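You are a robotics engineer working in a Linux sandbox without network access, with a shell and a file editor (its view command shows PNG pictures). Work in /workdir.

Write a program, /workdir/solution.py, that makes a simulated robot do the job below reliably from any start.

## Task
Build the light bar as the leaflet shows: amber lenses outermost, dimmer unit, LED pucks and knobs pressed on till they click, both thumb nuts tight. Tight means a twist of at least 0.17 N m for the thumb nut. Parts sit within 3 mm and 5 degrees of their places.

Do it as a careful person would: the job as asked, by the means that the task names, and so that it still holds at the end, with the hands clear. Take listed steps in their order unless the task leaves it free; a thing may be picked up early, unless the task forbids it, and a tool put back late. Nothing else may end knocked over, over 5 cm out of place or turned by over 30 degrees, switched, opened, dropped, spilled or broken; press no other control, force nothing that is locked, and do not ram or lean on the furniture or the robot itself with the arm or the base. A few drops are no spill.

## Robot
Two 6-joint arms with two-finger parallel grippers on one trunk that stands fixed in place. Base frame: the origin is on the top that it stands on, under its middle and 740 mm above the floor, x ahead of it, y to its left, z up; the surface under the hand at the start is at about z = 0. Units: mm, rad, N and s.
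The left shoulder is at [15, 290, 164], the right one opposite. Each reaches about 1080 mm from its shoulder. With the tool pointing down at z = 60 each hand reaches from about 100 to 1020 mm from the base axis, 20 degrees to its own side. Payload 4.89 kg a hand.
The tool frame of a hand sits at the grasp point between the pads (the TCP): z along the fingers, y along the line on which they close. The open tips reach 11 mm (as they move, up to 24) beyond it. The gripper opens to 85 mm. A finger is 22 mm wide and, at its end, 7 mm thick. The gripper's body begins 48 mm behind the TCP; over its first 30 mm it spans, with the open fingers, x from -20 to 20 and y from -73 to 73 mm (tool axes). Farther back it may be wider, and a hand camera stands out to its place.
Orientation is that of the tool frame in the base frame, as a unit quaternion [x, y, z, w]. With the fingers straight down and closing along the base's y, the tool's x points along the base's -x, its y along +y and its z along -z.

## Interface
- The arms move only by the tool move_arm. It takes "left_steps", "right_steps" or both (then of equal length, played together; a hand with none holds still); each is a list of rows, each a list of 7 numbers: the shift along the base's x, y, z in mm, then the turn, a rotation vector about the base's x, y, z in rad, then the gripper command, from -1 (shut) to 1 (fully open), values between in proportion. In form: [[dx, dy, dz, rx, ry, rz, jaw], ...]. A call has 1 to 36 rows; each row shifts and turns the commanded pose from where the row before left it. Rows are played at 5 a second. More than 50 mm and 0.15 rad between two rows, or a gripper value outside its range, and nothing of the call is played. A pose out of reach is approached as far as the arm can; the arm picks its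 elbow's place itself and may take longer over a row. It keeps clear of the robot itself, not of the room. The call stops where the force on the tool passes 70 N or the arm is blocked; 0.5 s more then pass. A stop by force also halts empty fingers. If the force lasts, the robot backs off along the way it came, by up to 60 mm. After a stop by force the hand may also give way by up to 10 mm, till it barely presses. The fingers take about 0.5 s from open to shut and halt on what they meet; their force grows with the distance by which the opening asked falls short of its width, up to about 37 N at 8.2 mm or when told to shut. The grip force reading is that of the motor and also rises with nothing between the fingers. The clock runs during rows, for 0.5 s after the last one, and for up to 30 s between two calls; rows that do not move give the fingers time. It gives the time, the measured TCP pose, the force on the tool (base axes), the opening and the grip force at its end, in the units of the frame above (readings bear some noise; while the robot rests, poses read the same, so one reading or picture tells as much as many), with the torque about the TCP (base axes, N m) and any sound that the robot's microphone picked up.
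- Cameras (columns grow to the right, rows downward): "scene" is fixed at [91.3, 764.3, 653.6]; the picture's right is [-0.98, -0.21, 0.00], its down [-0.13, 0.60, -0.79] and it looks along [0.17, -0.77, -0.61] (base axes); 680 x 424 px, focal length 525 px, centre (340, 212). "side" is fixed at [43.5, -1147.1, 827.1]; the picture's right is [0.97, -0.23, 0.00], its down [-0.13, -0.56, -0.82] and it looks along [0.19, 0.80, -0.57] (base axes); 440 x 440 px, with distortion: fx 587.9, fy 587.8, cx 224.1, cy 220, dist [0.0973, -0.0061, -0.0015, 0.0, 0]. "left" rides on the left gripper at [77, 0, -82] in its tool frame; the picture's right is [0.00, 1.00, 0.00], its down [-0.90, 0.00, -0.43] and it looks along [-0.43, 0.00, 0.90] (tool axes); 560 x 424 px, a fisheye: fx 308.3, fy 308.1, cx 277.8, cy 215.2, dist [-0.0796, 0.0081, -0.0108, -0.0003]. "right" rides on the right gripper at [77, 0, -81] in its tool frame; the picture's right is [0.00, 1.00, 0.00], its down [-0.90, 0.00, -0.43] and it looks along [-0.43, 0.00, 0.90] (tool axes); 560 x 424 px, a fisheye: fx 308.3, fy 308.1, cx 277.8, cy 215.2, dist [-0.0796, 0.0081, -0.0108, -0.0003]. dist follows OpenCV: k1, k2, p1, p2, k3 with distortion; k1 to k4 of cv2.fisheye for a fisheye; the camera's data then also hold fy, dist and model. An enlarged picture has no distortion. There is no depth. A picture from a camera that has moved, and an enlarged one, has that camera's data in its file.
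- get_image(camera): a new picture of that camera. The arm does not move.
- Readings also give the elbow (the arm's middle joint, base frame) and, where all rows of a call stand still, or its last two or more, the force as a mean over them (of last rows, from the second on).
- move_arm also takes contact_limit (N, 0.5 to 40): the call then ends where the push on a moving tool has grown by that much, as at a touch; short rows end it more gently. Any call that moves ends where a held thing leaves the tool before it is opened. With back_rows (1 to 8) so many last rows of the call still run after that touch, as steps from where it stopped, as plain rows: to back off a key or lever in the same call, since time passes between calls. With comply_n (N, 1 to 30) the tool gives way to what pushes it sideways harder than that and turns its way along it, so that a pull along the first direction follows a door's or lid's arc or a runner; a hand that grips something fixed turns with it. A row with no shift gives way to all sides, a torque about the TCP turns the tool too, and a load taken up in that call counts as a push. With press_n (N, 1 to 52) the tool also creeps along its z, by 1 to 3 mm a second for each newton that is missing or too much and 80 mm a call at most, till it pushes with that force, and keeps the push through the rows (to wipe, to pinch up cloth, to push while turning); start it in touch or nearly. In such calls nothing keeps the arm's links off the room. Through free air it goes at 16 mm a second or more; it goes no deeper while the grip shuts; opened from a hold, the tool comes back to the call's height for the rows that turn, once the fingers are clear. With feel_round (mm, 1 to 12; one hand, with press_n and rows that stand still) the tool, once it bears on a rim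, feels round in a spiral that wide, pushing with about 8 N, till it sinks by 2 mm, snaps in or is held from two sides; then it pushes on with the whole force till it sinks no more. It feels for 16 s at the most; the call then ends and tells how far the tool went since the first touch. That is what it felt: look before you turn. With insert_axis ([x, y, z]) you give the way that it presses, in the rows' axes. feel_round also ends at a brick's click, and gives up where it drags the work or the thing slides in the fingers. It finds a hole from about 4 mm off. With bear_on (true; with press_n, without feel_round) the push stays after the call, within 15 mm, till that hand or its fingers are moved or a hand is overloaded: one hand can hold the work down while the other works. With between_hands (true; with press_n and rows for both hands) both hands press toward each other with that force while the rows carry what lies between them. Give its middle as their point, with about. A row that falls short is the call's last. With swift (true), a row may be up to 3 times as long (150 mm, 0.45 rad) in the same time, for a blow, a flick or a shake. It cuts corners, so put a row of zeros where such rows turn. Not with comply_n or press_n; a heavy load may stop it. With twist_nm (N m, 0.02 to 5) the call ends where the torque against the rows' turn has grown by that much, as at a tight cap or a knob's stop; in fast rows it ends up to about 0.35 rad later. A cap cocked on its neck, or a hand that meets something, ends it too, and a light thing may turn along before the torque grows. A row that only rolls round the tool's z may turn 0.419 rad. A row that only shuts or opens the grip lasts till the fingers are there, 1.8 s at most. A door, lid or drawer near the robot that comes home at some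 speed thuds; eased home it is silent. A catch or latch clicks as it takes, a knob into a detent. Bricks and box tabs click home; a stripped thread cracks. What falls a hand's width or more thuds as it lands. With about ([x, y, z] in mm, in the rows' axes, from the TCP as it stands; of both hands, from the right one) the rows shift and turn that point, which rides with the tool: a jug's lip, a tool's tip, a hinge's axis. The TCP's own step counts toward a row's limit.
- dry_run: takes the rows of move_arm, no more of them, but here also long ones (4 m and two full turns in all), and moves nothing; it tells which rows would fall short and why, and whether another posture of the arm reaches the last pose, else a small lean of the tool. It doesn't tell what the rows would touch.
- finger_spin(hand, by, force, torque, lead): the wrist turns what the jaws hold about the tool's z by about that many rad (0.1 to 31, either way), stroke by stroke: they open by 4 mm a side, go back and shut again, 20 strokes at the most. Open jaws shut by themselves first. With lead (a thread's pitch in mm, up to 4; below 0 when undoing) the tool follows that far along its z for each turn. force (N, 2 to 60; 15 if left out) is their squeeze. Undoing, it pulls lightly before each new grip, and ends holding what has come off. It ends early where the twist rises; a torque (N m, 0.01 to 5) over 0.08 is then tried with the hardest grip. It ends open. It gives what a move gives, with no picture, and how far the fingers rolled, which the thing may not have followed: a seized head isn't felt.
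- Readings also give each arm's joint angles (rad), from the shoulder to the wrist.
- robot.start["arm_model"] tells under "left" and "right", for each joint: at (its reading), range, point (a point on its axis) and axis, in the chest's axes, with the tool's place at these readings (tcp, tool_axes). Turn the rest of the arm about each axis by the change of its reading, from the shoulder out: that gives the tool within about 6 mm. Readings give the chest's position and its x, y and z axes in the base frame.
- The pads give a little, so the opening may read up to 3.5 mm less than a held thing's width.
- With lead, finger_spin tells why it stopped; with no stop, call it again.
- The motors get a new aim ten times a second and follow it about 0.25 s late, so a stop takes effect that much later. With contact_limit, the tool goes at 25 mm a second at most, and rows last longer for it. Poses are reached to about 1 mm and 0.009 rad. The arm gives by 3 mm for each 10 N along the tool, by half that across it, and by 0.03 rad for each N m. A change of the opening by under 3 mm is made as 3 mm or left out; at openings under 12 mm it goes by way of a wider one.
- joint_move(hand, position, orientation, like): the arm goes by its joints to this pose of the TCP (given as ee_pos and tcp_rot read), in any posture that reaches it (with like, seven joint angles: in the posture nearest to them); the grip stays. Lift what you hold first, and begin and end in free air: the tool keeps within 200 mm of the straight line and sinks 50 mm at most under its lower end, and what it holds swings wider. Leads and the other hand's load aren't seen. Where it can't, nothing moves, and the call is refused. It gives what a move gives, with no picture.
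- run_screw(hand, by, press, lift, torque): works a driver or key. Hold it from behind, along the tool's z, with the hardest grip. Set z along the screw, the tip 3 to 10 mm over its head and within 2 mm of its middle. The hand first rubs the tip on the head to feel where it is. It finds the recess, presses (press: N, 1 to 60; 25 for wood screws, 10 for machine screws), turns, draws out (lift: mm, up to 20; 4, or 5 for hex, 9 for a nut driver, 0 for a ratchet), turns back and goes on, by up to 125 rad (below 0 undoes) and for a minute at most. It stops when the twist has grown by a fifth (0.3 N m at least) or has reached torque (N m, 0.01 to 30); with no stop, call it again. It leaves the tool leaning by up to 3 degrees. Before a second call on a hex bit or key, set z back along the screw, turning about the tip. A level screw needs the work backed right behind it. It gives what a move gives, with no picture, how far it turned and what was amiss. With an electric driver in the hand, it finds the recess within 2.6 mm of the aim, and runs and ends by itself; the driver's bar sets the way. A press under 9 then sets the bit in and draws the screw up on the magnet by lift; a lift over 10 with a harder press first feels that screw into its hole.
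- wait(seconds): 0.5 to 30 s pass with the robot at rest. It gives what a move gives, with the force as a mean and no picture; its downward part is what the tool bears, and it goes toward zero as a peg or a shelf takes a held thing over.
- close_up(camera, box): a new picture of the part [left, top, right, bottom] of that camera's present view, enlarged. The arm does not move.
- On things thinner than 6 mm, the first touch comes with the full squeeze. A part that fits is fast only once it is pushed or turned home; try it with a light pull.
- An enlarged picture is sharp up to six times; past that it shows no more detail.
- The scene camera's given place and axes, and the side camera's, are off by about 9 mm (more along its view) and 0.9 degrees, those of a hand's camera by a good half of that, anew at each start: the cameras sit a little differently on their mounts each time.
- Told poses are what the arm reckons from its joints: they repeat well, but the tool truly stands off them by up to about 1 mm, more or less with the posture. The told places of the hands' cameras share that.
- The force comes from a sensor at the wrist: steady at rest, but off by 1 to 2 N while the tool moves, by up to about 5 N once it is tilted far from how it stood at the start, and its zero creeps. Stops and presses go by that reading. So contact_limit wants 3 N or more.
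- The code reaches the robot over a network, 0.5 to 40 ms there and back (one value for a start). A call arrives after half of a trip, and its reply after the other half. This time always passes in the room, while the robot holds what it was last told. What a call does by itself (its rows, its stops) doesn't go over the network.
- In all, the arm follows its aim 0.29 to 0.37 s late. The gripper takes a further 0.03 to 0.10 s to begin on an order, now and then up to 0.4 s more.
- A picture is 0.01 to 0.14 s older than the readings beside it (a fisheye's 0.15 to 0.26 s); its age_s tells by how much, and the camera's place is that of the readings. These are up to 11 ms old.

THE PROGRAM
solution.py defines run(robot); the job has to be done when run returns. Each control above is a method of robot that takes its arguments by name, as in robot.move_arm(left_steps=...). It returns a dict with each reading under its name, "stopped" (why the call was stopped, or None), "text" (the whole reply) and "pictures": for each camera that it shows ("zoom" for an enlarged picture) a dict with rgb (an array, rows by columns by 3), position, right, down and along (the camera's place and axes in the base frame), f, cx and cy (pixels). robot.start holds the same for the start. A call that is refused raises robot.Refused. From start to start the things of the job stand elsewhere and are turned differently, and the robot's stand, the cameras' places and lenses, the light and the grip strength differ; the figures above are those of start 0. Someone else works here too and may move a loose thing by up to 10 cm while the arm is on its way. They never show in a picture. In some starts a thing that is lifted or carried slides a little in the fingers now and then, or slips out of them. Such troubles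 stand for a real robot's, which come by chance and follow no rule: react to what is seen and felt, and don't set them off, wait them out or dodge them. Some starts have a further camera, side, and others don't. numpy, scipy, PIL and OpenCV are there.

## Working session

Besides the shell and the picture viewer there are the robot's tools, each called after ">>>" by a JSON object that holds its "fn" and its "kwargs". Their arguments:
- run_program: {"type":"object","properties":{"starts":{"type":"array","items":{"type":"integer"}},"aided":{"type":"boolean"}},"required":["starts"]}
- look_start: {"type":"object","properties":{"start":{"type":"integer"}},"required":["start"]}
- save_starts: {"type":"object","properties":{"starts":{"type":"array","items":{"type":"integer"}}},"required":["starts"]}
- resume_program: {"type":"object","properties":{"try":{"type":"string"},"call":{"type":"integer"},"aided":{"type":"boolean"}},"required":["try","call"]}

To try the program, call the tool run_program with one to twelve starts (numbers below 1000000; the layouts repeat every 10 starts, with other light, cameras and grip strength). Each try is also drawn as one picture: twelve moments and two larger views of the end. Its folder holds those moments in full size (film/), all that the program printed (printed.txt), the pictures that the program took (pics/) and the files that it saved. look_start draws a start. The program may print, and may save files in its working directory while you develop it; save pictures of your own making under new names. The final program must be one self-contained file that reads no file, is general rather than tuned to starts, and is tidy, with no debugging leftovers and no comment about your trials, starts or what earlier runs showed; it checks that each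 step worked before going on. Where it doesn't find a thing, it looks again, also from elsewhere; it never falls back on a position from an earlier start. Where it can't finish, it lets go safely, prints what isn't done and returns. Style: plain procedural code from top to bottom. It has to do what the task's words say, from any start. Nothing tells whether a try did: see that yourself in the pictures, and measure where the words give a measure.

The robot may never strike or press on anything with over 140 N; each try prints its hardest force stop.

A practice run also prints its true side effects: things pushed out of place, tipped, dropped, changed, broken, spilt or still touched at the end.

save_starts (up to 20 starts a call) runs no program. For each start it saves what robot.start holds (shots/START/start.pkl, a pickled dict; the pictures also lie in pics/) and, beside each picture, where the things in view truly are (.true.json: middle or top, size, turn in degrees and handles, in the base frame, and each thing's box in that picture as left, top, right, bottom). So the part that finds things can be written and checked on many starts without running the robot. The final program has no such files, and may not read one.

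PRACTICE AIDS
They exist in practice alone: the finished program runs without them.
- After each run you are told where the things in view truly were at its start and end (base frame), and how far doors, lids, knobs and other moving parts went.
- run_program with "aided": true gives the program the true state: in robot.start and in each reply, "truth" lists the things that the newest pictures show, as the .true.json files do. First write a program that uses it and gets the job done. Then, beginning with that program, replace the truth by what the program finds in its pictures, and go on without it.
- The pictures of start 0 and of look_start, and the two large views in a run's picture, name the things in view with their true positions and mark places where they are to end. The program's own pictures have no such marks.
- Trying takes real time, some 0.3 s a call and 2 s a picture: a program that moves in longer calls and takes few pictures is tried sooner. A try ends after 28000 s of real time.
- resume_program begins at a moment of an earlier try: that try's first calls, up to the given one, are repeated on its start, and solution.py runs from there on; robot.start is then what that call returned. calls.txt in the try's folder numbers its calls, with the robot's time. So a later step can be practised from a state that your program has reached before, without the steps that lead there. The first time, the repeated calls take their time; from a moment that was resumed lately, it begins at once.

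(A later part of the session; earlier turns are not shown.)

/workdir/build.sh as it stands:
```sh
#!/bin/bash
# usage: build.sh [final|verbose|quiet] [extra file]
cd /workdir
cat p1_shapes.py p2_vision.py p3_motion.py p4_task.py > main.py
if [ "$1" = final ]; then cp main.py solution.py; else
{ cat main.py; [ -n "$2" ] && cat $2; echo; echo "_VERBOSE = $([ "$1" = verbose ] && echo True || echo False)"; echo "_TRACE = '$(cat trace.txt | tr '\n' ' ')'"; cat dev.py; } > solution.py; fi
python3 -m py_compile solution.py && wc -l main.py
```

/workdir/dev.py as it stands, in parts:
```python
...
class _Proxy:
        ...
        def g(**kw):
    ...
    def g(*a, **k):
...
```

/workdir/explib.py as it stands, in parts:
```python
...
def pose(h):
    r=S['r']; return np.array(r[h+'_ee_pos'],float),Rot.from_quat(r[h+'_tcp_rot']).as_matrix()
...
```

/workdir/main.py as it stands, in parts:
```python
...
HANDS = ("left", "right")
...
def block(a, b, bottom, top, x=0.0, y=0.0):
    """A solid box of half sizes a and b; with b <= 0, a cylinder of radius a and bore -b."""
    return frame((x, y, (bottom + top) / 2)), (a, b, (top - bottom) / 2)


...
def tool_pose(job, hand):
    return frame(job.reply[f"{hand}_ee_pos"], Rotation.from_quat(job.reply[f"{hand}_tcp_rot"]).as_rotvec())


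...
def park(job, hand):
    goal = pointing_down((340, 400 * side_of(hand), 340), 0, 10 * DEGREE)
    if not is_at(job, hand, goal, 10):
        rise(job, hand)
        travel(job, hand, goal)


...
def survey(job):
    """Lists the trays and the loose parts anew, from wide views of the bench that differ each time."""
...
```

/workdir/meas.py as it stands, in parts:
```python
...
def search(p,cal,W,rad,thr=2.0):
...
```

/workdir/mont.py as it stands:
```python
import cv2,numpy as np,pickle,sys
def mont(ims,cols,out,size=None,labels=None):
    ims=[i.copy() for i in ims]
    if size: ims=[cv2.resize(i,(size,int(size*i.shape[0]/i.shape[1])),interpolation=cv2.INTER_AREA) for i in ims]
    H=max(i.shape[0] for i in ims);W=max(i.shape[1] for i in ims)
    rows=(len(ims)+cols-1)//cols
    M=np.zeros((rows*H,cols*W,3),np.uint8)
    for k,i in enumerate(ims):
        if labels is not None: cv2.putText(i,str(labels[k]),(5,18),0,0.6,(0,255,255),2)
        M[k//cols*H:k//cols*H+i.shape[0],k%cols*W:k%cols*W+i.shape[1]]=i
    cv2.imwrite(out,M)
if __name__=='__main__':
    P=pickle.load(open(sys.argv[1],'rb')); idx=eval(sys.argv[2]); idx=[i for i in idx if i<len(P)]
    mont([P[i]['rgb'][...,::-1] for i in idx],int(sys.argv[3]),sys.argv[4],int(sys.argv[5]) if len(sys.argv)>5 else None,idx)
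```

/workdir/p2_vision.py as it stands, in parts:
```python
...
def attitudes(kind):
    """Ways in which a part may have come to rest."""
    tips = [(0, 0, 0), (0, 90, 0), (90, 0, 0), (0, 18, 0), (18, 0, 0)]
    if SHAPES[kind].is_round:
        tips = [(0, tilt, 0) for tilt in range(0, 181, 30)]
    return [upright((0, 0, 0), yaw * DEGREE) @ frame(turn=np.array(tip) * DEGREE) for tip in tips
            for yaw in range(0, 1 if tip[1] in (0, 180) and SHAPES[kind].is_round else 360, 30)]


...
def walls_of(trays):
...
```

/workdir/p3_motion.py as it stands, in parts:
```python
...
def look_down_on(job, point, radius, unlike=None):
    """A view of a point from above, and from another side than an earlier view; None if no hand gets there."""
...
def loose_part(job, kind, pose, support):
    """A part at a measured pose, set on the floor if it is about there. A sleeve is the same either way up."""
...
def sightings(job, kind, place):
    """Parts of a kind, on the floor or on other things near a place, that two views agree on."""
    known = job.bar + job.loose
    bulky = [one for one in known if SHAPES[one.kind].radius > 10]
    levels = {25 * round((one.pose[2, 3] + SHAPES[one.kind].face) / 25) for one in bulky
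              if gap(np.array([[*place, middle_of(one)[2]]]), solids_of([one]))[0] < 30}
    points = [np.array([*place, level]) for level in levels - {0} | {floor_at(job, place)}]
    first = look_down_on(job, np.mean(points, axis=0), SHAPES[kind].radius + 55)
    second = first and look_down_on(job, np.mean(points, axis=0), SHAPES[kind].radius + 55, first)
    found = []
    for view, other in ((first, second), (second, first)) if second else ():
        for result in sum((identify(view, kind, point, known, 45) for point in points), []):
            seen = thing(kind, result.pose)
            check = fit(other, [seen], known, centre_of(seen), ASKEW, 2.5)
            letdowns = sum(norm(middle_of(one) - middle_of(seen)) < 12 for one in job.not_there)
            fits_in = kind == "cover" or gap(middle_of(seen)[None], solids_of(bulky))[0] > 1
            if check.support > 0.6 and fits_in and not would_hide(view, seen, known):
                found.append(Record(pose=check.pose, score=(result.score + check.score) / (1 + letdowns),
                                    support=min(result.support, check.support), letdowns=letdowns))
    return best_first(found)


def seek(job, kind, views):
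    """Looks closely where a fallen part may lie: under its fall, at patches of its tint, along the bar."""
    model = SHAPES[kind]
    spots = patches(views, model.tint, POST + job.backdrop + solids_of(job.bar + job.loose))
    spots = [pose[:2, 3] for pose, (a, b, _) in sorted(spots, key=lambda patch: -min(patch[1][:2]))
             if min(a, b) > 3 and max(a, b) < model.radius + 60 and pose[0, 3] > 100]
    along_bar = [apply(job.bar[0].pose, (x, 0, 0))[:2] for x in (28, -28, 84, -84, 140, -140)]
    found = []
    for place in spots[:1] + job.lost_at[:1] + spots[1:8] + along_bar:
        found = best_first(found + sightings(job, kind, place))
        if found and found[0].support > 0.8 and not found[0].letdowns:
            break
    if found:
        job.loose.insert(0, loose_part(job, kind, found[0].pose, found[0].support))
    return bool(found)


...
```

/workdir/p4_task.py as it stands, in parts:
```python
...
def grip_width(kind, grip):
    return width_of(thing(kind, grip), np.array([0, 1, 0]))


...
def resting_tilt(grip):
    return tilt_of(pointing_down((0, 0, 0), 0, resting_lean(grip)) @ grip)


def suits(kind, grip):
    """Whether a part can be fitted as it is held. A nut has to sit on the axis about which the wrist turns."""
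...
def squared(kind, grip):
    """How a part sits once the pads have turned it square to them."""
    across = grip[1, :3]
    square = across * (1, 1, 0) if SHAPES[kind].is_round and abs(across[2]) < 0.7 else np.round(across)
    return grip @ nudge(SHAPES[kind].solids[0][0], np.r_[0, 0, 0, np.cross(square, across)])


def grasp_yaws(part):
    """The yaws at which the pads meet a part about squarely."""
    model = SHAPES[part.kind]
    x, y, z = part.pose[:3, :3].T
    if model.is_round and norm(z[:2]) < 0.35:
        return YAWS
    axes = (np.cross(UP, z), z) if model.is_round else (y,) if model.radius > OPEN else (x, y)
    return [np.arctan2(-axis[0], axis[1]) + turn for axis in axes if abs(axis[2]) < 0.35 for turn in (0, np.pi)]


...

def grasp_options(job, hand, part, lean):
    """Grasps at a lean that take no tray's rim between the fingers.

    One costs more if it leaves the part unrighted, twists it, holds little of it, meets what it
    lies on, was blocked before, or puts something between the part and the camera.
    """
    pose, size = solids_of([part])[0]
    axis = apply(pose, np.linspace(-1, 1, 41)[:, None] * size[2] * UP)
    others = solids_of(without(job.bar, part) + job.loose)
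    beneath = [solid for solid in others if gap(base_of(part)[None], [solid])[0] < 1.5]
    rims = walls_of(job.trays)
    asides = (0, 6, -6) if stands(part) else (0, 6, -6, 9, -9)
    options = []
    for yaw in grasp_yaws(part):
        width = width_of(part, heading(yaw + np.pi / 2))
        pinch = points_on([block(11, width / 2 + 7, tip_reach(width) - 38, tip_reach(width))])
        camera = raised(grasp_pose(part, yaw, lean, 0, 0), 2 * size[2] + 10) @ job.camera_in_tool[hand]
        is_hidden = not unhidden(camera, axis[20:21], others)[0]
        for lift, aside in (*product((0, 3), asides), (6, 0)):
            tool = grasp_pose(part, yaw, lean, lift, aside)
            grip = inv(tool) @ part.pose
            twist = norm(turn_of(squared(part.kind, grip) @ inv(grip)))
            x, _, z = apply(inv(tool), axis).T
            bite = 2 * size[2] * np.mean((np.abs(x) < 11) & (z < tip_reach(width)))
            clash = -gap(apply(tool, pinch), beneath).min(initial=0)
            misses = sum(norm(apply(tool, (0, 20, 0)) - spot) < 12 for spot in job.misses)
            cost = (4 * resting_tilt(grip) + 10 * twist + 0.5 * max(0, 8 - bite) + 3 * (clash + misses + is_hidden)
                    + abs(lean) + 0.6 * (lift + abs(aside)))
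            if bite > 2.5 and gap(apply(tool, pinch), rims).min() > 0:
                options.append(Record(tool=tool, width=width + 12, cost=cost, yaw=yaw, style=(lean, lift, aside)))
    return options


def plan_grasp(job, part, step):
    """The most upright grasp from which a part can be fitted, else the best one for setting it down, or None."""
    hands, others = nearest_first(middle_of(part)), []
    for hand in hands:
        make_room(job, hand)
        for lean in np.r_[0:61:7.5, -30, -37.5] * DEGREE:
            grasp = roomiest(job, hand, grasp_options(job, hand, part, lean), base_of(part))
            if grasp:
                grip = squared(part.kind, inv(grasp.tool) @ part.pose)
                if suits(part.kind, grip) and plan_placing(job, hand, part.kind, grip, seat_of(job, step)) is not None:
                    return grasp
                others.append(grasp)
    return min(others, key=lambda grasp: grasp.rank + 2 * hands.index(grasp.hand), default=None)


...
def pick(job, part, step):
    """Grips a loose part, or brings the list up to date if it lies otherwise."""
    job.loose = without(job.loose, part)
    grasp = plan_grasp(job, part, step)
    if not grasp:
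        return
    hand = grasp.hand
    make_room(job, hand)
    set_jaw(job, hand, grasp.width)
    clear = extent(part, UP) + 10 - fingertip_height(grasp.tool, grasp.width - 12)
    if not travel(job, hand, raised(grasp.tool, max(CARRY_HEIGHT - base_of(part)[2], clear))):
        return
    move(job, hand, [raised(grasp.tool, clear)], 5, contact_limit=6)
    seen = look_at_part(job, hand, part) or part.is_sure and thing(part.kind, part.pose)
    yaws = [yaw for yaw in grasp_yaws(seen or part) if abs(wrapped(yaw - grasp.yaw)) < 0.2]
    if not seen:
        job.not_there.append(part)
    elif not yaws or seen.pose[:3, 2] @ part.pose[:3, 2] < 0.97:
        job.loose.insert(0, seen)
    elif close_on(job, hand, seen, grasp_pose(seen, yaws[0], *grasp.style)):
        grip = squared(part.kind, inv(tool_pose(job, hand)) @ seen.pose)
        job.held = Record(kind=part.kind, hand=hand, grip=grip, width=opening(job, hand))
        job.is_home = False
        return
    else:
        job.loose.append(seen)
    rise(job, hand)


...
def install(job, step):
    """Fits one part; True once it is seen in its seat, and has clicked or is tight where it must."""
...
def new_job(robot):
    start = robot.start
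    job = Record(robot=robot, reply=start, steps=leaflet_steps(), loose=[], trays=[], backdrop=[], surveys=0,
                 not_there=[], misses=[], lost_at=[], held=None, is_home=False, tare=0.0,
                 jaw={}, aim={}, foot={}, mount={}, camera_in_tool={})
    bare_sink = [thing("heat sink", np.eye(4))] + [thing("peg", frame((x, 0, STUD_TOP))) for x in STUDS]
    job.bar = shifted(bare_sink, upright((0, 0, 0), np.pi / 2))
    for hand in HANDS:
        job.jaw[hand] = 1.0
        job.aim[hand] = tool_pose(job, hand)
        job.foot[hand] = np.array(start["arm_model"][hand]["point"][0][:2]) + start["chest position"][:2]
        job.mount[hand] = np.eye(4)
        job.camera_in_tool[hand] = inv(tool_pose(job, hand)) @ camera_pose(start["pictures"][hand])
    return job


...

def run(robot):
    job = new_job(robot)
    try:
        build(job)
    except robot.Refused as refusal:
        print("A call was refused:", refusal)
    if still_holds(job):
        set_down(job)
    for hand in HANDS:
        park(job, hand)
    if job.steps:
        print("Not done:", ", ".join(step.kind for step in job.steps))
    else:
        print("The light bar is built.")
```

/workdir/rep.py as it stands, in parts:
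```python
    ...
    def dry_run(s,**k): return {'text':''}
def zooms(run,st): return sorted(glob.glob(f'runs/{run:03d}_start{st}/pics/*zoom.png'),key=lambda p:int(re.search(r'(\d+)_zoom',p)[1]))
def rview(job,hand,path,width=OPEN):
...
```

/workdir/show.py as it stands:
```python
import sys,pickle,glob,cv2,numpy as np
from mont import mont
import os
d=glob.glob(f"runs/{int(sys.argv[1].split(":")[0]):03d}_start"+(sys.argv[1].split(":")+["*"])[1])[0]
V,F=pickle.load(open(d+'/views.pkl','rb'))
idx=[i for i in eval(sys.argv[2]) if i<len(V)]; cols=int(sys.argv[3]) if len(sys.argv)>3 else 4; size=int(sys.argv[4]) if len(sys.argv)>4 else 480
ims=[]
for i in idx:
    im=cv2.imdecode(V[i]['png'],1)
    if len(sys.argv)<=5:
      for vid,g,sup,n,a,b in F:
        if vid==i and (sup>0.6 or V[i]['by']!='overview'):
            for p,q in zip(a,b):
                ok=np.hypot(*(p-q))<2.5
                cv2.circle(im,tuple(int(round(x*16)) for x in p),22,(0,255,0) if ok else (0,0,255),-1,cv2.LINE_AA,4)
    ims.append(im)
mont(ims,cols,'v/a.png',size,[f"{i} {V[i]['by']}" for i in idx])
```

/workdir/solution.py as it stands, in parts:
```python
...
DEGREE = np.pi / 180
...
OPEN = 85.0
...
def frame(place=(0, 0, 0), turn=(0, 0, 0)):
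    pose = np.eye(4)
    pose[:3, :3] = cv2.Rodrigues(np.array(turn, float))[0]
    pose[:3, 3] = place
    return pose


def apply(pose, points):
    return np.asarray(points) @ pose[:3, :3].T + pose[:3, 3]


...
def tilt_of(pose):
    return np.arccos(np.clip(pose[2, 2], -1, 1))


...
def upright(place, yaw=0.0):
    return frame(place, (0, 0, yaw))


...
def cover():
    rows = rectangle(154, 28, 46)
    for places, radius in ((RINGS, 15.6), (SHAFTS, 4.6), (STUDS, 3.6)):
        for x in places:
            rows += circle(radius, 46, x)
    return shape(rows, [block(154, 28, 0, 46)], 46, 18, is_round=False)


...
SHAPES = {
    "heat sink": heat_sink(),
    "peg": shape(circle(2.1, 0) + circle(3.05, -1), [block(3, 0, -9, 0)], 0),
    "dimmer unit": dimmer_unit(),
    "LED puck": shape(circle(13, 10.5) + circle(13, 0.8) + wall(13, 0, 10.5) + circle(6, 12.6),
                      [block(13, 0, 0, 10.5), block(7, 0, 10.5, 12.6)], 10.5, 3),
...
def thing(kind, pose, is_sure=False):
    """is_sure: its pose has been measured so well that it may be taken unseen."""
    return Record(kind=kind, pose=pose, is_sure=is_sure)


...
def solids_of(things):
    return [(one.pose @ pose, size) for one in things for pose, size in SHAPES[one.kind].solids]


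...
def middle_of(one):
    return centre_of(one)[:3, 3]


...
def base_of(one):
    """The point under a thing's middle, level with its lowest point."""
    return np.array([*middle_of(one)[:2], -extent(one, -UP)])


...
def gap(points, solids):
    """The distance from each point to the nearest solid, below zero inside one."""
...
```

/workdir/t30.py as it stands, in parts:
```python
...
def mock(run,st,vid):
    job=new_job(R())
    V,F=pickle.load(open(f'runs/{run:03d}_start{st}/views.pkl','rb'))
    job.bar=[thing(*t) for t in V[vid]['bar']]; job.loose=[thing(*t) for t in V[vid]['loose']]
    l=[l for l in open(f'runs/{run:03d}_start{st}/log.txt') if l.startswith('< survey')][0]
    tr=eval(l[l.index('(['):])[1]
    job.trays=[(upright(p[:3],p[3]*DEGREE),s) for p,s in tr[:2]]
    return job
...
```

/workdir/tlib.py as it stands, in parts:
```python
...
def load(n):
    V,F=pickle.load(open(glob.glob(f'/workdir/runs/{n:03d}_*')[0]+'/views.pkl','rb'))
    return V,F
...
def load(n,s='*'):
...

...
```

```bash
cd /workdir && sed -n 628,656p runs/035_start162/log.txt | cut -c1-260; grep -n "< survey" runs/035_start162/log.txt | tail -4 | cut -c1-420;  python3 show.py 35:162 "[110,111,114,115]" 4 420 x
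```

```text
  > lower_onto_seat  spacer sleeve@141.0 #822 real1978
    > hover_by_seat  spacer sleeve@141.0 #823 real1980
      DROP[303,-36,145]
    < hover_by_seat None 
  < lower_onto_seat False 
  > fell_into_seat  spacer sleeve@141.0 #825 real1984
    > inspect  left spacer sleeve@141.0 0.78 #830 real1989
      > look_at_bar  left [192.32, 58.71, 44.97] #830 real1989
        fit v105 heat sink 19 sup 0.65/484 [ 1.11 -0.02 -0.2 ] [-0.14  0.08 -0.2 ] res 0.37
      < look_at_bar v105 [188.21, -82.21, -0.2, 87.88, 0.0]
      fit v105 spacer sleeve 1 sup 0.35/79 [-2.32 -0.42 -0.1 ] [-1.04  3.08 -0.  ] res 0.77
    < inspect (None,False) 
    > inspect  right spacer sleeve@-141.0 0.78 #837 real1996
      > look_at_bar  right [183.01, -223.11, 45.3] #837 real1996
        fit v107 heat sink 19 sup 0.67/536 [-0.8  -0.66  1.25] [-0.58  0.78  0.01] res 0.38
      < look_at_bar v107 [187.4, -82.87, 1.25, 87.89, 0.0]
      fit v107 spacer sleeve 1 sup 0.30/80 [ 2.31 -1.56 -4.12] [-0.73 -0.2  -0.  ] res 0.42
    < inspect (None,False) 
  < fell_into_seat None 
  > survey  #839 real1997
    > seek  spacer sleeve (v108,v109,v110,v111) #853 real2020
      > sightings  spacer sleeve [142.62, 232.92] #853 real2020
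        #862 t1236.9 move l 18  [150.9, 226.4, 116.3] F [-0.1, 0.0, 0.7] T [0.0, -0.07, 0.01] w 85.2 left hand out of reach, approached as far as the arm can: row 9 (row 9: the arm would meet the robot's body; short by 2.0 mm and 0.105 rad)
      < sightings () 
      > sightings  spacer sleeve [302.03, -39.12] #876 real2032
        ident v113 spacer sleeve [0.79/31 t78 [343.6 -84.3  -4.4]] [0.79/31 t102 [343.6 -84.3  -4.4]]
        ident v114 spacer sleeve [1.00/16 t84 [342.8 -80.9   7.3]] [0.83/16 t60 [332.4 -66.1  -2.2]]
      < sightings () 
      > sightings  spacer sleeve [145.0, -37.0] #885 real2047
454:  < survey None ([('cover', [355.8, -71.6, 0.0]), ('space', [241.3, -467.2, 4.4]), ('space', [298.1, -486.6, 4.4]), ('opal ', [266.9, -394.8, 4.4]), ('opal ', [335.2, -420.8, 4.4]), ('thumb', [411.2, -421.1, 4.4]), ('amber', [278.1, -30.9, 0.0]), ('thumb', [429.9, -367.5, 4.4]), ('knob', [395.5, -472.9, 4.4]), ('amber', [290.7, -327.6, 4.4]), ('knob', [379.5, -520.2, 4.4])], [([271.19, 276.59, 6.5, 8.22, 0.0], [1
727:  < survey None ([('space', [157.2, -118.4, 29.0]), ('cover', [356.0, -71.5, 0.0]), ('space', [298.2, -486.5, 4.4]), ('thumb', [428.9, -368.0, 4.4]), ('knob', [379.5, -520.0, 4.4]), ('knob', [395.5, -472.8, 4.4]), ('thumb', [411.0, -420.9, 4.4])], [([270.4, 272.46, 6.5, 8.21, 0.0], [126.0, 130.0, 6.0]), ([336.39, -417.05, 6.5, -18.8, 0.0], [126.0, 127.0, 6.0]), ([681.69, -78.0, 73.71, -0.0, 35.0], [100.0, 222.0, 
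907:  < survey None ([('space', [188.3, 75.0, 31.0]), ('cover', [356.2, -71.6, 0.0]), ('space', [298.4, -486.5, 4.4]), ('thumb', [429.5, -368.0, 4.4]), ('thumb', [411.5, -421.1, 4.4]), ('knob', [379.9, -520.3, 4.4]), ('knob', [395.9, -472.9, 4.4])], [([271.2, 272.45, 6.5, 8.23, 0.0], [126.0, 129.0, 6.0]), ([337.19, -416.58, 6.5, -18.85, 0.0], [126.0, 128.0, 6.0]), ([681.69, -78.0, 73.71, -0.0, 35.0], [100.0, 222.0, 1
1024:  < survey None ([('space', [159.7, 1.2, 31.0]), ('cover', [356.1, -71.7, 0.0]), ('space', [298.2, -486.5, 4.4]), ('thumb', [412.1, -420.7, 4.4]), ('thumb', [430.1, -367.8, 4.4]), ('knob', [379.7, -520.2, 4.4]), ('knob', [395.8, -472.8, 4.4])], [([270.75, 276.56, 6.5, 8.24, 0.0], [126.0, 126.0, 6.0]), ([336.3, -417.72, 6.5, -18.78, 0.0], [126.0, 127.0, 6.0]), ([681.69, -78.0, 73.71, -0.0, 35.0], [100.0, 222.0, 1
```

View /workdir/v/a.png

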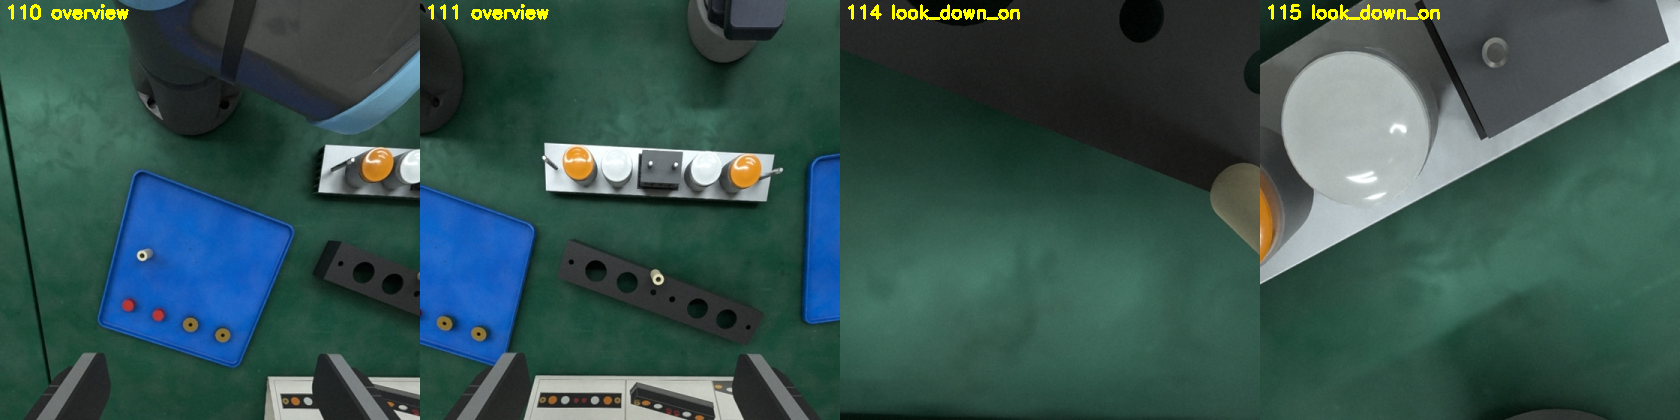

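```bash
cd /workdir && mkdir -p old/v9pre && cp p?_*.py old/v9pre/ && python3 - <<'E'
import re
def sub(f,a,b):
    s=open(f).read(); assert s.count(a)==1,(f,a,s.count(a)); open(f,'w').write(s.replace(a,b))
sub('p2_vision.py','''    tips = [(0, 0, 0), (0, 90, 0), (90, 0, 0), (0, 18, 0), (18, 0, 0)]
''','''    tips = [(0, 0, 0)] + [tip for tilt in (18, 60, 90, 120) for tip in ((tilt, 0, 0), (0, tilt, 0))]
''')
sub('p3_motion.py','''under its fall, at patches of its tint, along the bar."""''','''under its fall, at patches of its tint, along bar and cover."""''')
sub('p3_motion.py','''    along_bar = [apply(job.bar[0].pose, (x, 0, 0))[:2] for x in (28, -28, 84, -84, 140, -140)]
    found = []
    for place in spots[:1] + job.lost_at[:1] + spots[1:8] + along_bar:
''','''    long_things = job.bar[:1] + [one for one in job.loose if one.kind == "cover"]
    along = [apply(one.pose, (x, 0, 0))[:2] for one in long_things for x in (28, -28, 84, -84, 140, -140)]
    along.sort(key=lambda place: sum(norm(place - fall) for fall in job.lost_at[:1]))
    found = []
    for place in spots[:1] + job.lost_at[:1] + spots[1:8] + along:
''')
sub('p4_task.py','''def grasp_yaws(part):
    """The yaws at which the pads meet a part about squarely."""''','''def grasp_yaws(part, skew):
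    """The yaws at which the pads meet a part about squarely, but for a skew."""''')
sub('p4_task.py','''    return [np.arctan2(-axis[0], axis[1]) + turn for axis in axes if abs(axis[2]) < 0.35 for turn in (0, np.pi)]''',
'''    return [np.arctan2(-axis[0], axis[1]) + skew + turn for axis in axes if abs(axis[2]) < 0.35 for turn in (0, np.pi)]''')
sub('p4_task.py','''def grasp_options(job, hand, part, lean):
    """Grasps at a lean that take no tray's rim between the fingers.
''','''def grasp_options(job, hand, part, lean, skew=0.0):
    """Grasps at a lean that take no tray's rim and no other part between the fingers.
''')
sub('p4_task.py','''    rims = walls_of(job.trays)
''','''    beside = [solid for solid in others if part.kind != "cover" and gap(pose[None, :3, 3], [solid])[0] < 40]
    rims = walls_of(job.trays)
''')
sub('p4_task.py','''    for yaw in grasp_yaws(part):
''','''    for yaw in grasp_yaws(part, skew):
''')
sub('p4_task.py','''            clash = -gap(apply(tool, pinch), beneath).min(initial=0)
''','''            pinched = apply(tool, pinch)
            clash = -gap(pinched, beneath).min(initial=0)
''')
sub('p4_task.py','''            if bite > 2.5 and gap(apply(tool, pinch), rims).min() > 0:
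''','''            if bite > 2.5 and width < OPEN - 10 and gap(pinched, rims).min() > 0 and gap(pinched, beside).min() > -6:
''')
sub('p4_task.py','def plan_grasp(job, part, step):','def plan_grasp(job, part, step, skew):')
sub('p4_task.py','grasp_options(job, hand, part, lean), base_of(part))','grasp_options(job, hand, part, lean, skew), base_of(part))')
sub('p4_task.py','''    grasp = plan_grasp(job, part, step)
    if not grasp:
        return
''','''    for skew in np.array([0, 20, -20, 40, -40]) * DEGREE:
        grasp = plan_grasp(job, part, step, skew)
        if grasp:
            break
    else:
        job.not_there.append(part)
        return
''')
sub('p4_task.py','grasp_yaws(seen or part) if','grasp_yaws(seen or part, skew) if')
for f in ('p3_motion.py','p4_task.py'):
    s=open(f).read(); open(f,'w').write(s.replace('job.not_there','job.dead_ends').replace('not_there=[]','dead_ends=[]'))
E
./build.sh quiet; cp old/v8/solution.py solution.py; awk 'length>120{print FILENAME": "FNR": "length}' p?_*.py
cat > t41.py <<'E'
from t30 import *
import t30
t30.make_room=lambda *a:None
def plan(job,part,step):
    for sk in (0,20,-20,40,-40):
        t=time.time(); g=t30.plan_grasp(job,part,step,sk*DEGREE)
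        if g:
            grip=squared(part.kind,inv(g.tool)@part.pose)
            print(part.kind,'skew',sk,g.hand,'yaw %.0f lean %.0f'%(g.yaw/DEGREE,g.style[0]/DEGREE),g.style[1:],'w %.1f'%(g.width-12),'gw %.1f'%grip_width(part.kind,grip),'rank %.1f'%g.rank,'suits',suits(part.kind,grip),'rest tilt %.0f'%(resting_tilt(grip)/DEGREE),'%.1fs'%(time.time()-t)); return
    print(part.kind,'no plan')
def step(job,k): return [s for s in job.steps if s.kind==k][-1]
def P(k,x,y,z,yaw,tilt): return thing(k,upright((x,y,z),yaw*DEGREE)@frame(turn=(0,tilt*DEGREE,0)))
job=mock(35,167,238); plan(job,P('thumb nut',381.58,-194.7,11.68,110.42,90),step(job,'thumb nut'))
job=mock(35,163,72); plan(job,P('LED puck',242.09,-80.03,75.21,151.37,90),step(job,'LED puck'))
job=mock(35,162,115)
for p in ((157.24,-118.41,29.01,-1.71,98.77),(200.49,-119.48,25.55,179.28,84.08),(162.97,4.86,32.79,-1.94,97.26),(324,-84,46,0,0)): plan(job,P('spacer sleeve',*p),step(job,'spacer sleeve'))
for st,vs,place in [(160,(22,23),(288,22)),(166,(24,25),(179,137.6))]:
    job=mock(35,st,vs[0]); V,F=pickle.load(open(f'runs/035_start{st}/views.pkl','rb'))
    def mk(d):
        v=Record(**d); v.image=cv2.GaussianBlur(cv2.imdecode(d['png'],1)[...,::-1].astype(np.float32),(0,0),0.8); return v
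    it=iter([mk(V[i]) for i in vs]); t30.look_down_on=lambda *a:next(it)
    t=time.time(); r=t30.sightings(job,'dimmer unit',np.array(place))
    print(st,'%.0fs'%(time.time()-t),[(int(x.score),round(float(x.support),2),round(tilt_of(x.pose)/DEGREE)) for x in r[:6]])
    plan(job,loose_part(job,'dimmer unit',r[0].pose,r[0].support),step(job,'dimmer unit'))
E
python3 t41.py
```

```text
1589 main.py
thumb nut skew -20 right yaw 90 lean 52 (3, 6) w 25.5 gw 24.2 rank 16.9 suits False rest tilt 2 0.7s
LED puck skew 20 right yaw 351 lean 0 (0, -6) w 28.0 gw 26.3 rank 17.0 suits False rest tilt 90 2.4s
spacer sleeve skew 0 right yaw 88 lean 0 (3, 6) w 44.6 gw 43.0 rank 34.0 suits False rest tilt 90 0.6s
spacer sleeve skew 0 right yaw 89 lean 0 (3, 6) w 44.2 gw 43.0 rank 23.1 suits False rest tilt 90 0.6s
spacer sleeve no plan
spacer sleeve skew 0 right yaw 60 lean 0 (0, 0) w 14.0 gw 14.0 rank 0.1 suits True rest tilt 0 0.5s
160 107s [(255, 0.83, 52), (234, 0.87, 128), (229, 0.82, 52), (161, 0.63, 128), (150, 0.66, 128)]
dimmer unit skew 0 left yaw 8 lean 22 (0, 0) w 58.1 gw 50.0 rank 4.8 suits False rest tilt 0 1.2s
166 32s [(201, 0.71, 70), (200, 0.71, 70), (169, 0.63, 69), (130, 0.69, 111), (118, 0.68, 112)]
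dimmer unit skew 0 left yaw -169 lean 30 (0, 0) w 50.2 gw 50.0 rank 2.7 suits False rest tilt 0 1.0s
```

```bash
cd /workdir && python3 - <<'E'
def sub(f,a,b):
    s=open(f).read(); assert s.count(a)==1,(f,a,s.count(a)); open(f,'w').write(s.replace(a,b))
sub('p4_task.py','gap(pinched, beside).min() > -6','gap(pinched, beside).min() > -4')
sub('p3_motion.py','''            fits_in = kind == "cover" or gap(middle_of(seen)[None], solids_of(bulky))[0] > 1
''','''            fits_in = kind == "cover" or gap(middle_of(seen)[None], solids_of(bulky))[0] > core - 3
''')
sub('p3_motion.py','''    second = first and look_down_on(job, np.mean(points, axis=0), SHAPES[kind].radius + 55, first)
''','''    second = first and look_down_on(job, np.mean(points, axis=0), SHAPES[kind].radius + 55, first)
    core = min(SHAPES[kind].solids[0][1][2], 7)
''')
E
./build.sh quiet; cp old/v8/solution.py solution.py; awk 'length>120{print FILENAME": "FNR": "length}' p?_*.py
cat > t42.py <<'E'
# every pick of earlier dev runs: does the new pinch filter change the plan?  every successful seek: does the stricter fits_in reject it?
from t30 import *
import t30,re,glob,sys
t30.make_room=lambda *a:None
n=0;bad=0
for d in sorted(glob.glob('runs/03[35]_start*')):
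    run,st=int(d[5:8]),int(d.split('start')[1])
    try: V,F=pickle.load(open(d+'/views.pkl','rb'))
    except Exception: continue
    L=open(d+'/log.txt').read().split('\n'); call=0
    for i,l in enumerate(L):
        m=re.search(r'#(\d+) real',l)
        if m: call=int(m[1])
        m=re.search(r'< seek True ([a-zA-Z ]+)\[(.*)\]',l)
        if m and m[1]!='cover':
            x,y,z,yaw,tilt=eval(m[2]); p=thing(m[1],upright((x,y,z),yaw*DEGREE)@frame(turn=(0,tilt*DEGREE,0)))
            v=[v for v in V if v['call']<=call+9][-1]
            known=[thing(*t) for t in v['bar']+v['loose']]; bulky=[o for o in known if SHAPES[o.kind].radius>10]
            g=gap(middle_of(p)[None],solids_of(bulky))[0]; core=min(SHAPES[p.kind].solids[0][1][2],7); n+=1
            if g<core-1.5:
                nxt=[x.strip()[:28] for x in L[i:i+60] if '< pick' in x or '< install' in x][:3]
                print(run,st,m[1],m[2],'gap %.1f'%g,'need %.1f'%(core-3),nxt)
print(n)
E
python3 t42.py; python3 t41.py 2>&1 | head -6
```

```text
1590 main.py
35 162 spacer sleeve 157.24, -118.41, 29.01, -1.71, 98.77 gap 0.5 need 4.0 ['< pick None HELD', '< pick None NOTHELD']
35 162 spacer sleeve 188.35, 75.01, 30.96, -93.22, 75.03 gap 2.4 need 4.0 ['< pick None NOTHELD']
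35 162 spacer sleeve 159.7, 1.18, 30.95, -3.85, 97.35 gap 2.5 need 4.0 []
17
thumb nut skew -20 right yaw 90 lean 52 (3, 6) w 25.5 gw 24.2 rank 16.9 suits False rest tilt 2 0.6s
LED puck skew 20 right yaw 351 lean 0 (0, -6) w 28.0 gw 26.3 rank 17.0 suits False rest tilt 90 2.1s
spacer sleeve no plan
spacer sleeve no plan
spacer sleeve no plan
spacer sleeve skew 0 right yaw 60 lean 0 (0, 0) w 14.0 gw 14.0 rank 0.1 suits True rest tilt 0 0.5s
```

>>> {"fn": "save_starts", "kwargs": {"starts": [160,162,163,166,167]}}

```text
shots/160: start.pkl, pics/000_scene.true.json, pics/000_right.true.json, pics/000_left.true.json, pics/000_side.true.json
shots/162: start.pkl, pics/000_scene.true.json, pics/000_right.true.json, pics/000_left.true.json, pics/000_side.true.json
shots/163: start.pkl, pics/000_scene.true.json, pics/000_right.true.json, pics/000_left.true.json, pics/000_side.true.json
shots/166: start.pkl, pics/000_scene.true.json, pics/000_right.true.json, pics/000_left.true.json, pics/000_side.true.json
shots/167: start.pkl, pics/000_scene.true.json, pics/000_right.true.json, pics/000_left.true.json, pics/000_side.true.json
```

```bash
cd /workdir && grep -n "< calibrate" runs/035_start160/log.txt | cut -c1-200; for s in 160 162 163 166 167; do f=runs/035_start$s/log.txt; n=$(grep -n DROP $f | tail -1 | cut -d: -f1); [ $s = 162 ] && n=630; l=$(tail -n +$n $f | grep -m1 "> survey"); echo $s $(sed -n ${n}p $f) $l; c=$(echo $l | sed 's/.*#\([0-9]*\) .*/\1/'); grep -E "^ *($((c-1))|$c|$((c+1)))[ :.]" runs/035_start$s/calls.txt | cut -c1-110; done; head -3 runs/035_start160/calls.txt | cut -c1-150; wc -l runs/035_start160/calls.txt; tail -2 runs/035_start160/printed.txt
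```

```text
14:< calibrate True (array([ 2.57,  1.36, -5.1 ]), array([-0.12, -9.1 , -5.35]), [224.79, -32.08, 0.0, 82.95, 0.0])
26:< calibrate True (array([ 3.3 , -0.87, -0.54]), array([ 5.09, -0.86,  6.88]), [224.44, -31.12, 0.0, 83.0, 0.0])
160 DROP[232,-40,134] > survey #113 real265
112 157.2 s wait
113 157.2 s close_up
114 161.8 s move_arm
162 DROP[303,-36,145] > survey #839 real1997
838 1198.2 s wait
839 1198.2 s close_up
840 1201.5 s move_arm
163 DROP[248,-131,124] > survey #299 real528
298 378.6 s wait
299 378.6 s close_up
300 381.8 s move_arm
166 DROP[236,98,135] > survey #115 real313
114 188.4 s wait
115 188.4 s close_up
116 192.8 s move_arm
167 DROP[346,-171,121] > survey #844 real2057
843 1408.7 s wait
844 1408.7 s close_up
845 1412.4 s move_arm
1 4.3 s move_arm
2 6.1 s move_arm
3 9.7 s move_arm
231 runs/035_start160/calls.txt
RuntimeError: time cap at dimmer unit
END calls 231 dry 90 views 40 real 1955 bar 3
```

```bash
cd /workdir && cat > mkres.py <<'E'
import pickle,re,sys,numpy as np
S={}
for spec in sys.argv[1:]:
    run,st,call,n=map(int,spec.split(':')); d=f'runs/{run:03d}_start{st}'
    L=open(d+'/log.txt').read().split('\n'); V,F=pickle.load(open(d+'/views.pkl','rb'))
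    s=pickle.load(open(f'shots/{st}/start.pkl','rb'))
    s={k:v for k,v in s.items() if k not in('text','truth')}
    s['pictures']={h:{k:(np.asarray(v).tolist() if k!='rgb' else None) for k,v in s['pictures'][h].items()} for h in ('left','right')}
    cal=[eval(l[l.index('(array'):].replace('array','')) for l in L if l.startswith('< calibrate True')]
    l=[l for l in L if l.startswith('< survey')][0]; tr=eval(l[l.index('(['):])[1]
    v=[v for v in V if v['call']<=call][-1]
    v2=[v for v in V if v['call']>call][0]
    i=[i for i,l in enumerate(L) if f'> survey  #{call} ' in l][0]
    drop=eval([l for l in L[:i] if 'DROP' in l][-1].strip()[4:])
    t=float([l for l in open(d+'/calls.txt') if l.startswith(f'{call} ')][0].split()[1])
    S[t]=dict(start=s,cal=cal,tr=tr,bar=[(k,p.tolist()) for k,p in v2['bar']],drop=drop[:2],n=n)
open('x8.py','w').write('_S = '+repr(S)+'''
def run(robot):
    now = robot.start
    S = _S[min(_S, key=lambda t: abs(t - now["time"]))]
    for p in S["start"]["pictures"].values(): p["rgb"] = np.zeros((424, 560, 3))
    robot.start = S["start"]
    job = new_job(robot); job.reply = now
    note(job, robot.wait(seconds=0.5))
    job.mount = {h: frame(c[0], np.array(c[1]) / 1000) for h, c in zip(HANDS, S["cal"])}
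    job.bar = [thing(k, np.array(p)) for k, p in S["bar"]]
    job.steps = [s for s in job.steps if not any(t.kind == s.kind and abs(apply(inv(job.bar[0].pose), t.pose[:3, 3])[0] - s.x) < 5 for t in job.bar)]
    solids = [(upright(p[:3], p[3] * DEGREE) @ frame(turn=(0, p[4] * DEGREE, 0)), s) for p, s in S["tr"]]
    job.trays, job.backdrop = solids[:2], solids[2:]
    job.backdrop[-1] = block(100, 900, 0, 330, job.backdrop[-1][0][0, 3])
    job.surveys = 1; job.lost_at = [np.array(S["drop"], float)]
    for hand in HANDS: job.aim[hand] = tool_pose(job, hand)
    survey(job)
    for _ in range(S["n"]):
        if not install(job, job.steps[0]): print("FAILED", job.steps[0].kind); break
        print("done", job.steps.pop(0).kind)
    for hand in HANDS: park(job, hand)
import time as _time
_T0 = _time.time(); _note3 = note
def note(job, reply):
    if _time.time() - _T0 > 1100: raise RuntimeError("time cap at " + job.steps[0].kind)
    _note3(job, reply)
''')
for t,s in S.items(): print(t,len(s['bar']),s['drop'],len(s['tr']),s['tr'][-1])
E
python3 mkres.py 35:160:113:1 35:162:839:1 35:163:299:1 35:166:115:5 35:167:844:1 && ./build.sh quiet x8.py
```

```text
157.2 3 [232, -40] 4 ([776.7, 0.0, 165.0, -0.0, 0.0], [100.0, 900.0, 165.0])
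1198.2 18 [303, -36] 4 ([798.0, 0.0, 165.0, -0.0, 0.0], [100.0, 900.0, 165.0])
378.6 9 [248, -131] 4 ([784.0, 0.0, 165.0, -0.0, 0.0], [100.0, 900.0, 165.0])
188.4 3 [236, 98] 4 ([778.73, 0.0, 165.0, -0.0, 0.0], [100.0, 900.0, 165.0])
1408.7 22 [346, -171] 4 ([796.0, 0.0, 165.0, -0.0, 0.0], [100.0, 900.0, 165.0])
1590 main.py
```

>>> {"fn": "resume_program", "kwargs": {"try": "035_start160", "call": 113}}

```text
start 160: the program ran to its end; ended at 359 s after 91 calls; force stops 0; side effects: none; picture: runs/037_start160/film.png
truly, at the start (base frame, mm): heat sink middle [225.0, -32.0, 40.0], turned -97.0 degrees; reflector cup middle [286.0, 355.0, 21.0], turned -85.0 degrees; amber lens middle [225.0, -285.0, 13.0], turned -97.0 degrees; reflector cup middle [358.0, 363.0, 21.0], turned -85.0 degrees; opal lens middle [287.0, -368.0, 13.0], turned -97.0 degrees; reflector cup middle [362.0, 291.0, 21.0], turned -85.0 degrees; opal lens middle [214.0, -357.0, 13.0], turned -97.0 degrees; reflector cup middle [371.0, 218.0, 21.0], turned -85.0 degrees; amber lens middle [298.0, -293.0, 13.0], turned -97.0 degrees; light bar cover middle [354.0, -39.0, 23.0], turned -77.0 degrees; spacer sleeve middle [205.0, -432.0, 25.0], turned -97.0 degrees; spacer sleeve middle [264.0, -440.0, 25.0], turned -97.0 degrees; dimmer unit middle [211.0, 345.0, 32.0], turned -82.0 degrees; led puck middle [215.0, 267.0, 10.0], turned -85.0 degrees; led puck middle [224.0, 204.0, 10.0], turned -85.0 degrees; led puck middle [292.0, 207.0, 10.0], turned -85.0 degrees
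truly, at the end (base frame, mm): heat sink middle [225.0, -32.0, 40.0], turned -97.0 degrees; reflector cup middle [286.0, 355.0, 21.0], turned -85.0 degrees; amber lens middle [225.0, -285.0, 13.0], turned -97.0 degrees; reflector cup middle [358.0, 363.0, 21.0], turned -85.0 degrees; opal lens middle [287.0, -368.0, 13.0], turned -97.0 degrees; reflector cup middle [362.0, 291.0, 21.0], turned -85.0 degrees; opal lens middle [214.0, -357.0, 13.0], turned -97.0 degrees; reflector cup middle [371.0, 218.0, 21.0], turned -85.0 degrees; amber lens middle [298.0, -293.0, 13.0], turned -97.0 degrees; light bar cover middle [357.0, -38.0, 23.0], turned -78.0 degrees; spacer sleeve middle [205.0, -432.0, 25.0], turned -97.0 degrees; spacer sleeve middle [264.0, -440.0, 25.0], turned -97.0 degrees; dimmer unit middle [225.0, -32.0, 52.0], turned 83.0 degrees; led puck middle [215.0, 267.0, 10.0], turned -85.0 degrees; led puck middle [224.0, 204.0, 10.0], turned -85.0 degrees; led puck middle [292.0, 207.0, 10.0], turned -85.0 degrees
done dimmer unit
END calls 91 dry 25 views 12 real 211 bar 6
```

>>> {"fn": "resume_program", "kwargs": {"try": "035_start166", "call": 115}}

```text
start 166: the program ran to its end; ended at 782 s after 127 calls; force stops 0; side effects: none; picture: runs/038_start166/film.png
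truly, at the start (base frame, mm): heat sink middle [235.0, -92.0, 40.0], turned -88.0 degrees; reflector cup middle [240.0, 300.0, 21.0], turned -89.0 degrees; amber lens middle [254.0, -344.0, 13.0], turned -84.0 degrees; reflector cup middle [312.0, 303.0, 21.0], turned -89.0 degrees; opal lens middle [333.0, -411.0, 13.0], turned -84.0 degrees; reflector cup middle [311.0, 231.0, 21.0], turned -89.0 degrees; opal lens middle [259.0, -416.0, 13.0], turned -84.0 degrees; reflector cup middle [315.0, 158.0, 21.0], turned -89.0 degrees; amber lens middle [327.0, -335.0, 13.0], turned -84.0 degrees; light bar cover middle [392.0, -77.0, 23.0], turned -81.0 degrees; spacer sleeve middle [266.0, -492.0, 25.0], turned -84.0 degrees; spacer sleeve middle [326.0, -486.0, 25.0], turned -84.0 degrees; dimmer unit middle [164.0, 296.0, 32.0], turned -86.0 degrees; led puck middle [163.0, 218.0, 10.0], turned -89.0 degrees; led puck middle [168.0, 154.0, 10.0], turned -89.0 degrees; led puck middle [236.0, 152.0, 10.0], turned -89.0 degrees
truly, at the end (base frame, mm): heat sink middle [235.0, -92.0, 40.0], turned -88.0 degrees; reflector cup middle [240.0, 300.0, 21.0], turned -89.0 degrees; amber lens middle [254.0, -344.0, 13.0], turned -84.0 degrees; reflector cup middle [312.0, 303.0, 21.0], turned -89.0 degrees; opal lens middle [333.0, -411.0, 13.0], turned -84.0 degrees; reflector cup middle [311.0, 231.0, 21.0], turned -89.0 degrees; opal lens middle [259.0, -416.0, 13.0], turned -84.0 degrees; reflector cup middle [315.0, 158.0, 21.0], turned -89.0 degrees; amber lens middle [327.0, -335.0, 13.0], turned -84.0 degrees; light bar cover middle [392.0, -77.0, 23.0], turned -81.0 degrees; spacer sleeve middle [266.0, -492.0, 25.0], turned -84.0 degrees; spacer sleeve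 middle [326.0, -486.0, 25.0], turned -84.0 degrees; dimmer unit middle [182.0, 138.0, 30.0], turned -79.0 degrees; led puck middle [163.0, 218.0, 10.0], turned -89.0 degrees; led puck middle [157.0, 151.0, 10.0], turned -86.0 degrees; led puck middle [236.0, 152.0, 10.0], turned -89.0 degrees
Traceback (most recent call last):
  File "solution.py", line 1727, in run
    try: _run(_Proxy(robot))
         ~~~~^^^^^^^^^^^^^^^
  File "solution.py", line 1607, in run
    survey(job)
    ~~~~~~^^^^^
  File "solution.py", line 1664, in g
    try: r = f(*a, **k)
             ~^^^^^^^^^
  File "solution.py", line 976, in survey
    if not seek(job, kind, views):
           ~~~~^^^^^^^^^^^^^^^^^^
  File "solution.py", line 1664, in g
    try: r = f(*a, **k)
             ~^^^^^^^^^
  File "solution.py", line 945, in seek
    found = best_first(found + sightings(job, kind, place))
                               ~~~~~~~~~^^^^^^^^^^^^^^^^^^
  File "solution.py", line 1664, in g
    try: r = f(*a, **k)
             ~^^^^^^^^^
  File "solution.py", line 1711, in sightings
    _D.quiet = True; r = _sightings(*a); _D.quiet = False; return r
                         ~~~~~~~~~~^^^^
  File "solution.py", line 918, in sightings
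    first = look_down_on(job, np.mean(points, axis=0), SHAPES[kind].radius + 55)
  File "solution.py", line 842, in look_down_on
    if best and travel(job, hand, best.tool):
                ~~~~~~^^^^^^^^^^^^^^^^^^^^^^
  File "solution.py", line 684, in travel
    return move(job, hand, arc_to(job, hand, goal)) and is_at(job, hand, goal, 5)
           ~~~~^^^^^^^^^^^^^^^^^^^^^^^^^^^^^^^^^^^^
  File "solution.py", line 1717, in move
    r = _move(job, hand, poses, step, **o)
  File "solution.py", line 637, in move
    done = play(job, hand, rows_through(job, hand, poses, step, 0.12), **options)
  File "solution.py", line 629, in play
    note(job, job.robot.move_arm(**{f"{hand}_steps": rows[first:first + 36]}, **options))
    ~~~~^^^^^^^^^^^^^^^^^^^^^^^^^^^^^^^^^^^^^^^^^^^^^^^^^^^^^^^^^^^^^^^^^^^^^^^^^^^^^^^^^
  File "solution.py", line 1615, in note
    if _time.time() - _T0 > 1100: raise RuntimeError("time cap at " + job.steps[0].kind)
                                  ^^^^^^^^^^^^^^^^^^^^^^^^^^^^^^^^^^^^^^^^^^^^^^^^^^^^^^
RuntimeError: time cap at dimmer unit
END calls 127 dry 27 views 30 real 1055 bar 3
```

>>> {"fn": "resume_program", "kwargs": {"try": "035_start163", "call": 299}}

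```text
start 163: the program ran to its end; ended at 1130 s after 1232 calls; force stops 0; side effects: none; picture: runs/039_start163/film.png
truly, at the start (base frame, mm): heat sink middle [251.0, -71.0, 40.0], turned -96.0 degrees; reflector cup middle [266.0, 348.0, 21.0], turned -93.0 degrees; amber lens middle [219.0, -342.0, 13.0], turned -97.0 degrees; reflector cup middle [338.0, 347.0, 21.0], turned -93.0 degrees; opal lens middle [281.0, -424.0, 13.0], turned -97.0 degrees; reflector cup middle [332.0, 275.0, 21.0], turned -93.0 degrees; opal lens middle [208.0, -413.0, 13.0], turned -97.0 degrees; reflector cup middle [332.0, 202.0, 21.0], turned -93.0 degrees; amber lens middle [291.0, -349.0, 13.0], turned -97.0 degrees; light bar cover middle [387.0, -102.0, 23.0], turned -96.0 degrees; spacer sleeve middle [199.0, -489.0, 25.0], turned -97.0 degrees; spacer sleeve middle [258.0, -496.0, 25.0], turned -97.0 degrees; dimmer unit middle [190.0, 348.0, 32.0], turned -90.0 degrees; led puck middle [184.0, 270.0, 10.0], turned -93.0 degrees; led puck middle [185.0, 206.0, 10.0], turned -93.0 degrees; led puck middle [253.0, 201.0, 10.0], turned -93.0 degrees
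truly, at the end (base frame, mm): heat sink middle [251.0, -72.0, 40.0], turned -96.0 degrees; reflector cup middle [266.0, 348.0, 21.0], turned -93.0 degrees; amber lens middle [219.0, -342.0, 13.0], turned -97.0 degrees; reflector cup middle [338.0, 347.0, 21.0], turned -93.0 degrees; opal lens middle [281.0, -424.0, 13.0], turned -97.0 degrees; reflector cup middle [332.0, 275.0, 21.0], turned -93.0 degrees; opal lens middle [208.0, -413.0, 13.0], turned -97.0 degrees; reflector cup middle [332.0, 202.0, 21.0], turned -93.0 degrees; amber lens middle [291.0, -349.0, 13.0], turned -97.0 degrees; light bar cover middle [387.0, -102.0, 23.0], turned -96.0 degrees; spacer sleeve middle [199.0, -489.0, 25.0], turned -97.0 degrees; spacer sleeve middle [258.0, -496.0, 25.0], turned -97.0 degrees; dimmer unit middle [251.0, -72.0, 52.0], turned -96.0 degrees; led puck middle [261.0, 31.0, 30.0], turned -114.0 degrees; led puck middle [240.0, -176.0, 30.0], turned 21.0 degrees; led puck middle [256.0, -17.0, 30.0], turned -128.0 degrees
done LED puck
END calls 1232 dry 1069 views 39 real 887 bar 10
```

>>> {"fn": "resume_program", "kwargs": {"try": "035_start162", "call": 839}}

```text
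start 162: the program ran to its end; ended at 1373 s after 72 calls; force stops 0; side effects: none; picture: runs/040_start162/film.png
truly, at the start (base frame, mm): heat sink middle [187.0, -82.0, 40.0], turned 88.0 degrees; reflector cup middle [261.0, 344.0, 21.0], turned -82.0 degrees; amber lens middle [292.0, -327.0, 13.0], turned -109.0 degrees; reflector cup middle [332.0, 357.0, 21.0], turned -82.0 degrees; opal lens middle [336.0, -421.0, 13.0], turned -109.0 degrees; reflector cup middle [341.0, 285.0, 21.0], turned -82.0 degrees; opal lens middle [266.0, -395.0, 13.0], turned -109.0 degrees; reflector cup middle [354.0, 214.0, 21.0], turned -82.0 degrees; amber lens middle [361.0, -349.0, 13.0], turned -109.0 degrees; light bar cover middle [356.0, -71.0, 23.0], turned 70.0 degrees; spacer sleeve middle [242.0, -467.0, 25.0], turned -109.0 degrees; spacer sleeve middle [299.0, -486.0, 25.0], turned -109.0 degrees; dimmer unit middle [187.0, 329.0, 32.0], turned -79.0 degrees; led puck middle [196.0, 252.0, 10.0], turned -82.0 degrees; led puck middle [209.0, 189.0, 10.0], turned -82.0 degrees; led puck middle [277.0, 197.0, 10.0], turned -82.0 degrees
truly, at the end (base frame, mm): heat sink middle [187.0, -82.0, 40.0], turned 88.0 degrees; reflector cup middle [184.0, -186.0, 41.0], turned -99.0 degrees; amber lens middle [184.0, -185.0, 61.0], turned -66.0 degrees; reflector cup middle [192.0, 22.0, 41.0], turned -120.0 degrees; opal lens middle [186.0, -138.0, 61.0], turned -51.0 degrees; reflector cup middle [190.0, -27.0, 41.0], turned -129.0 degrees; opal lens middle [189.0, -27.0, 61.0], turned -36.0 degrees; reflector cup middle [186.0, -138.0, 41.0], turned -129.0 degrees; amber lens middle [192.0, 22.0, 61.0], turned -100.0 degrees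; light bar cover middle [356.0, -71.0, 23.0], turned 70.0 degrees; spacer sleeve middle [193.0, 59.0, 45.0], turned -25.0 degrees; spacer sleeve middle [299.0, -486.0, 25.0], turned -109.0 degrees; dimmer unit middle [187.0, -82.0, 52.0], turned -92.0 degrees; led puck middle [191.0, 22.0, 30.0], turned -114.0 degrees; led puck middle [190.0, -26.0, 30.0], turned -101.0 degrees; led puck middle [185.0, -138.0, 30.0], turned -113.0 degrees
done spacer sleeve
END calls 72 dry 9 views 14 real 143 bar 19
```

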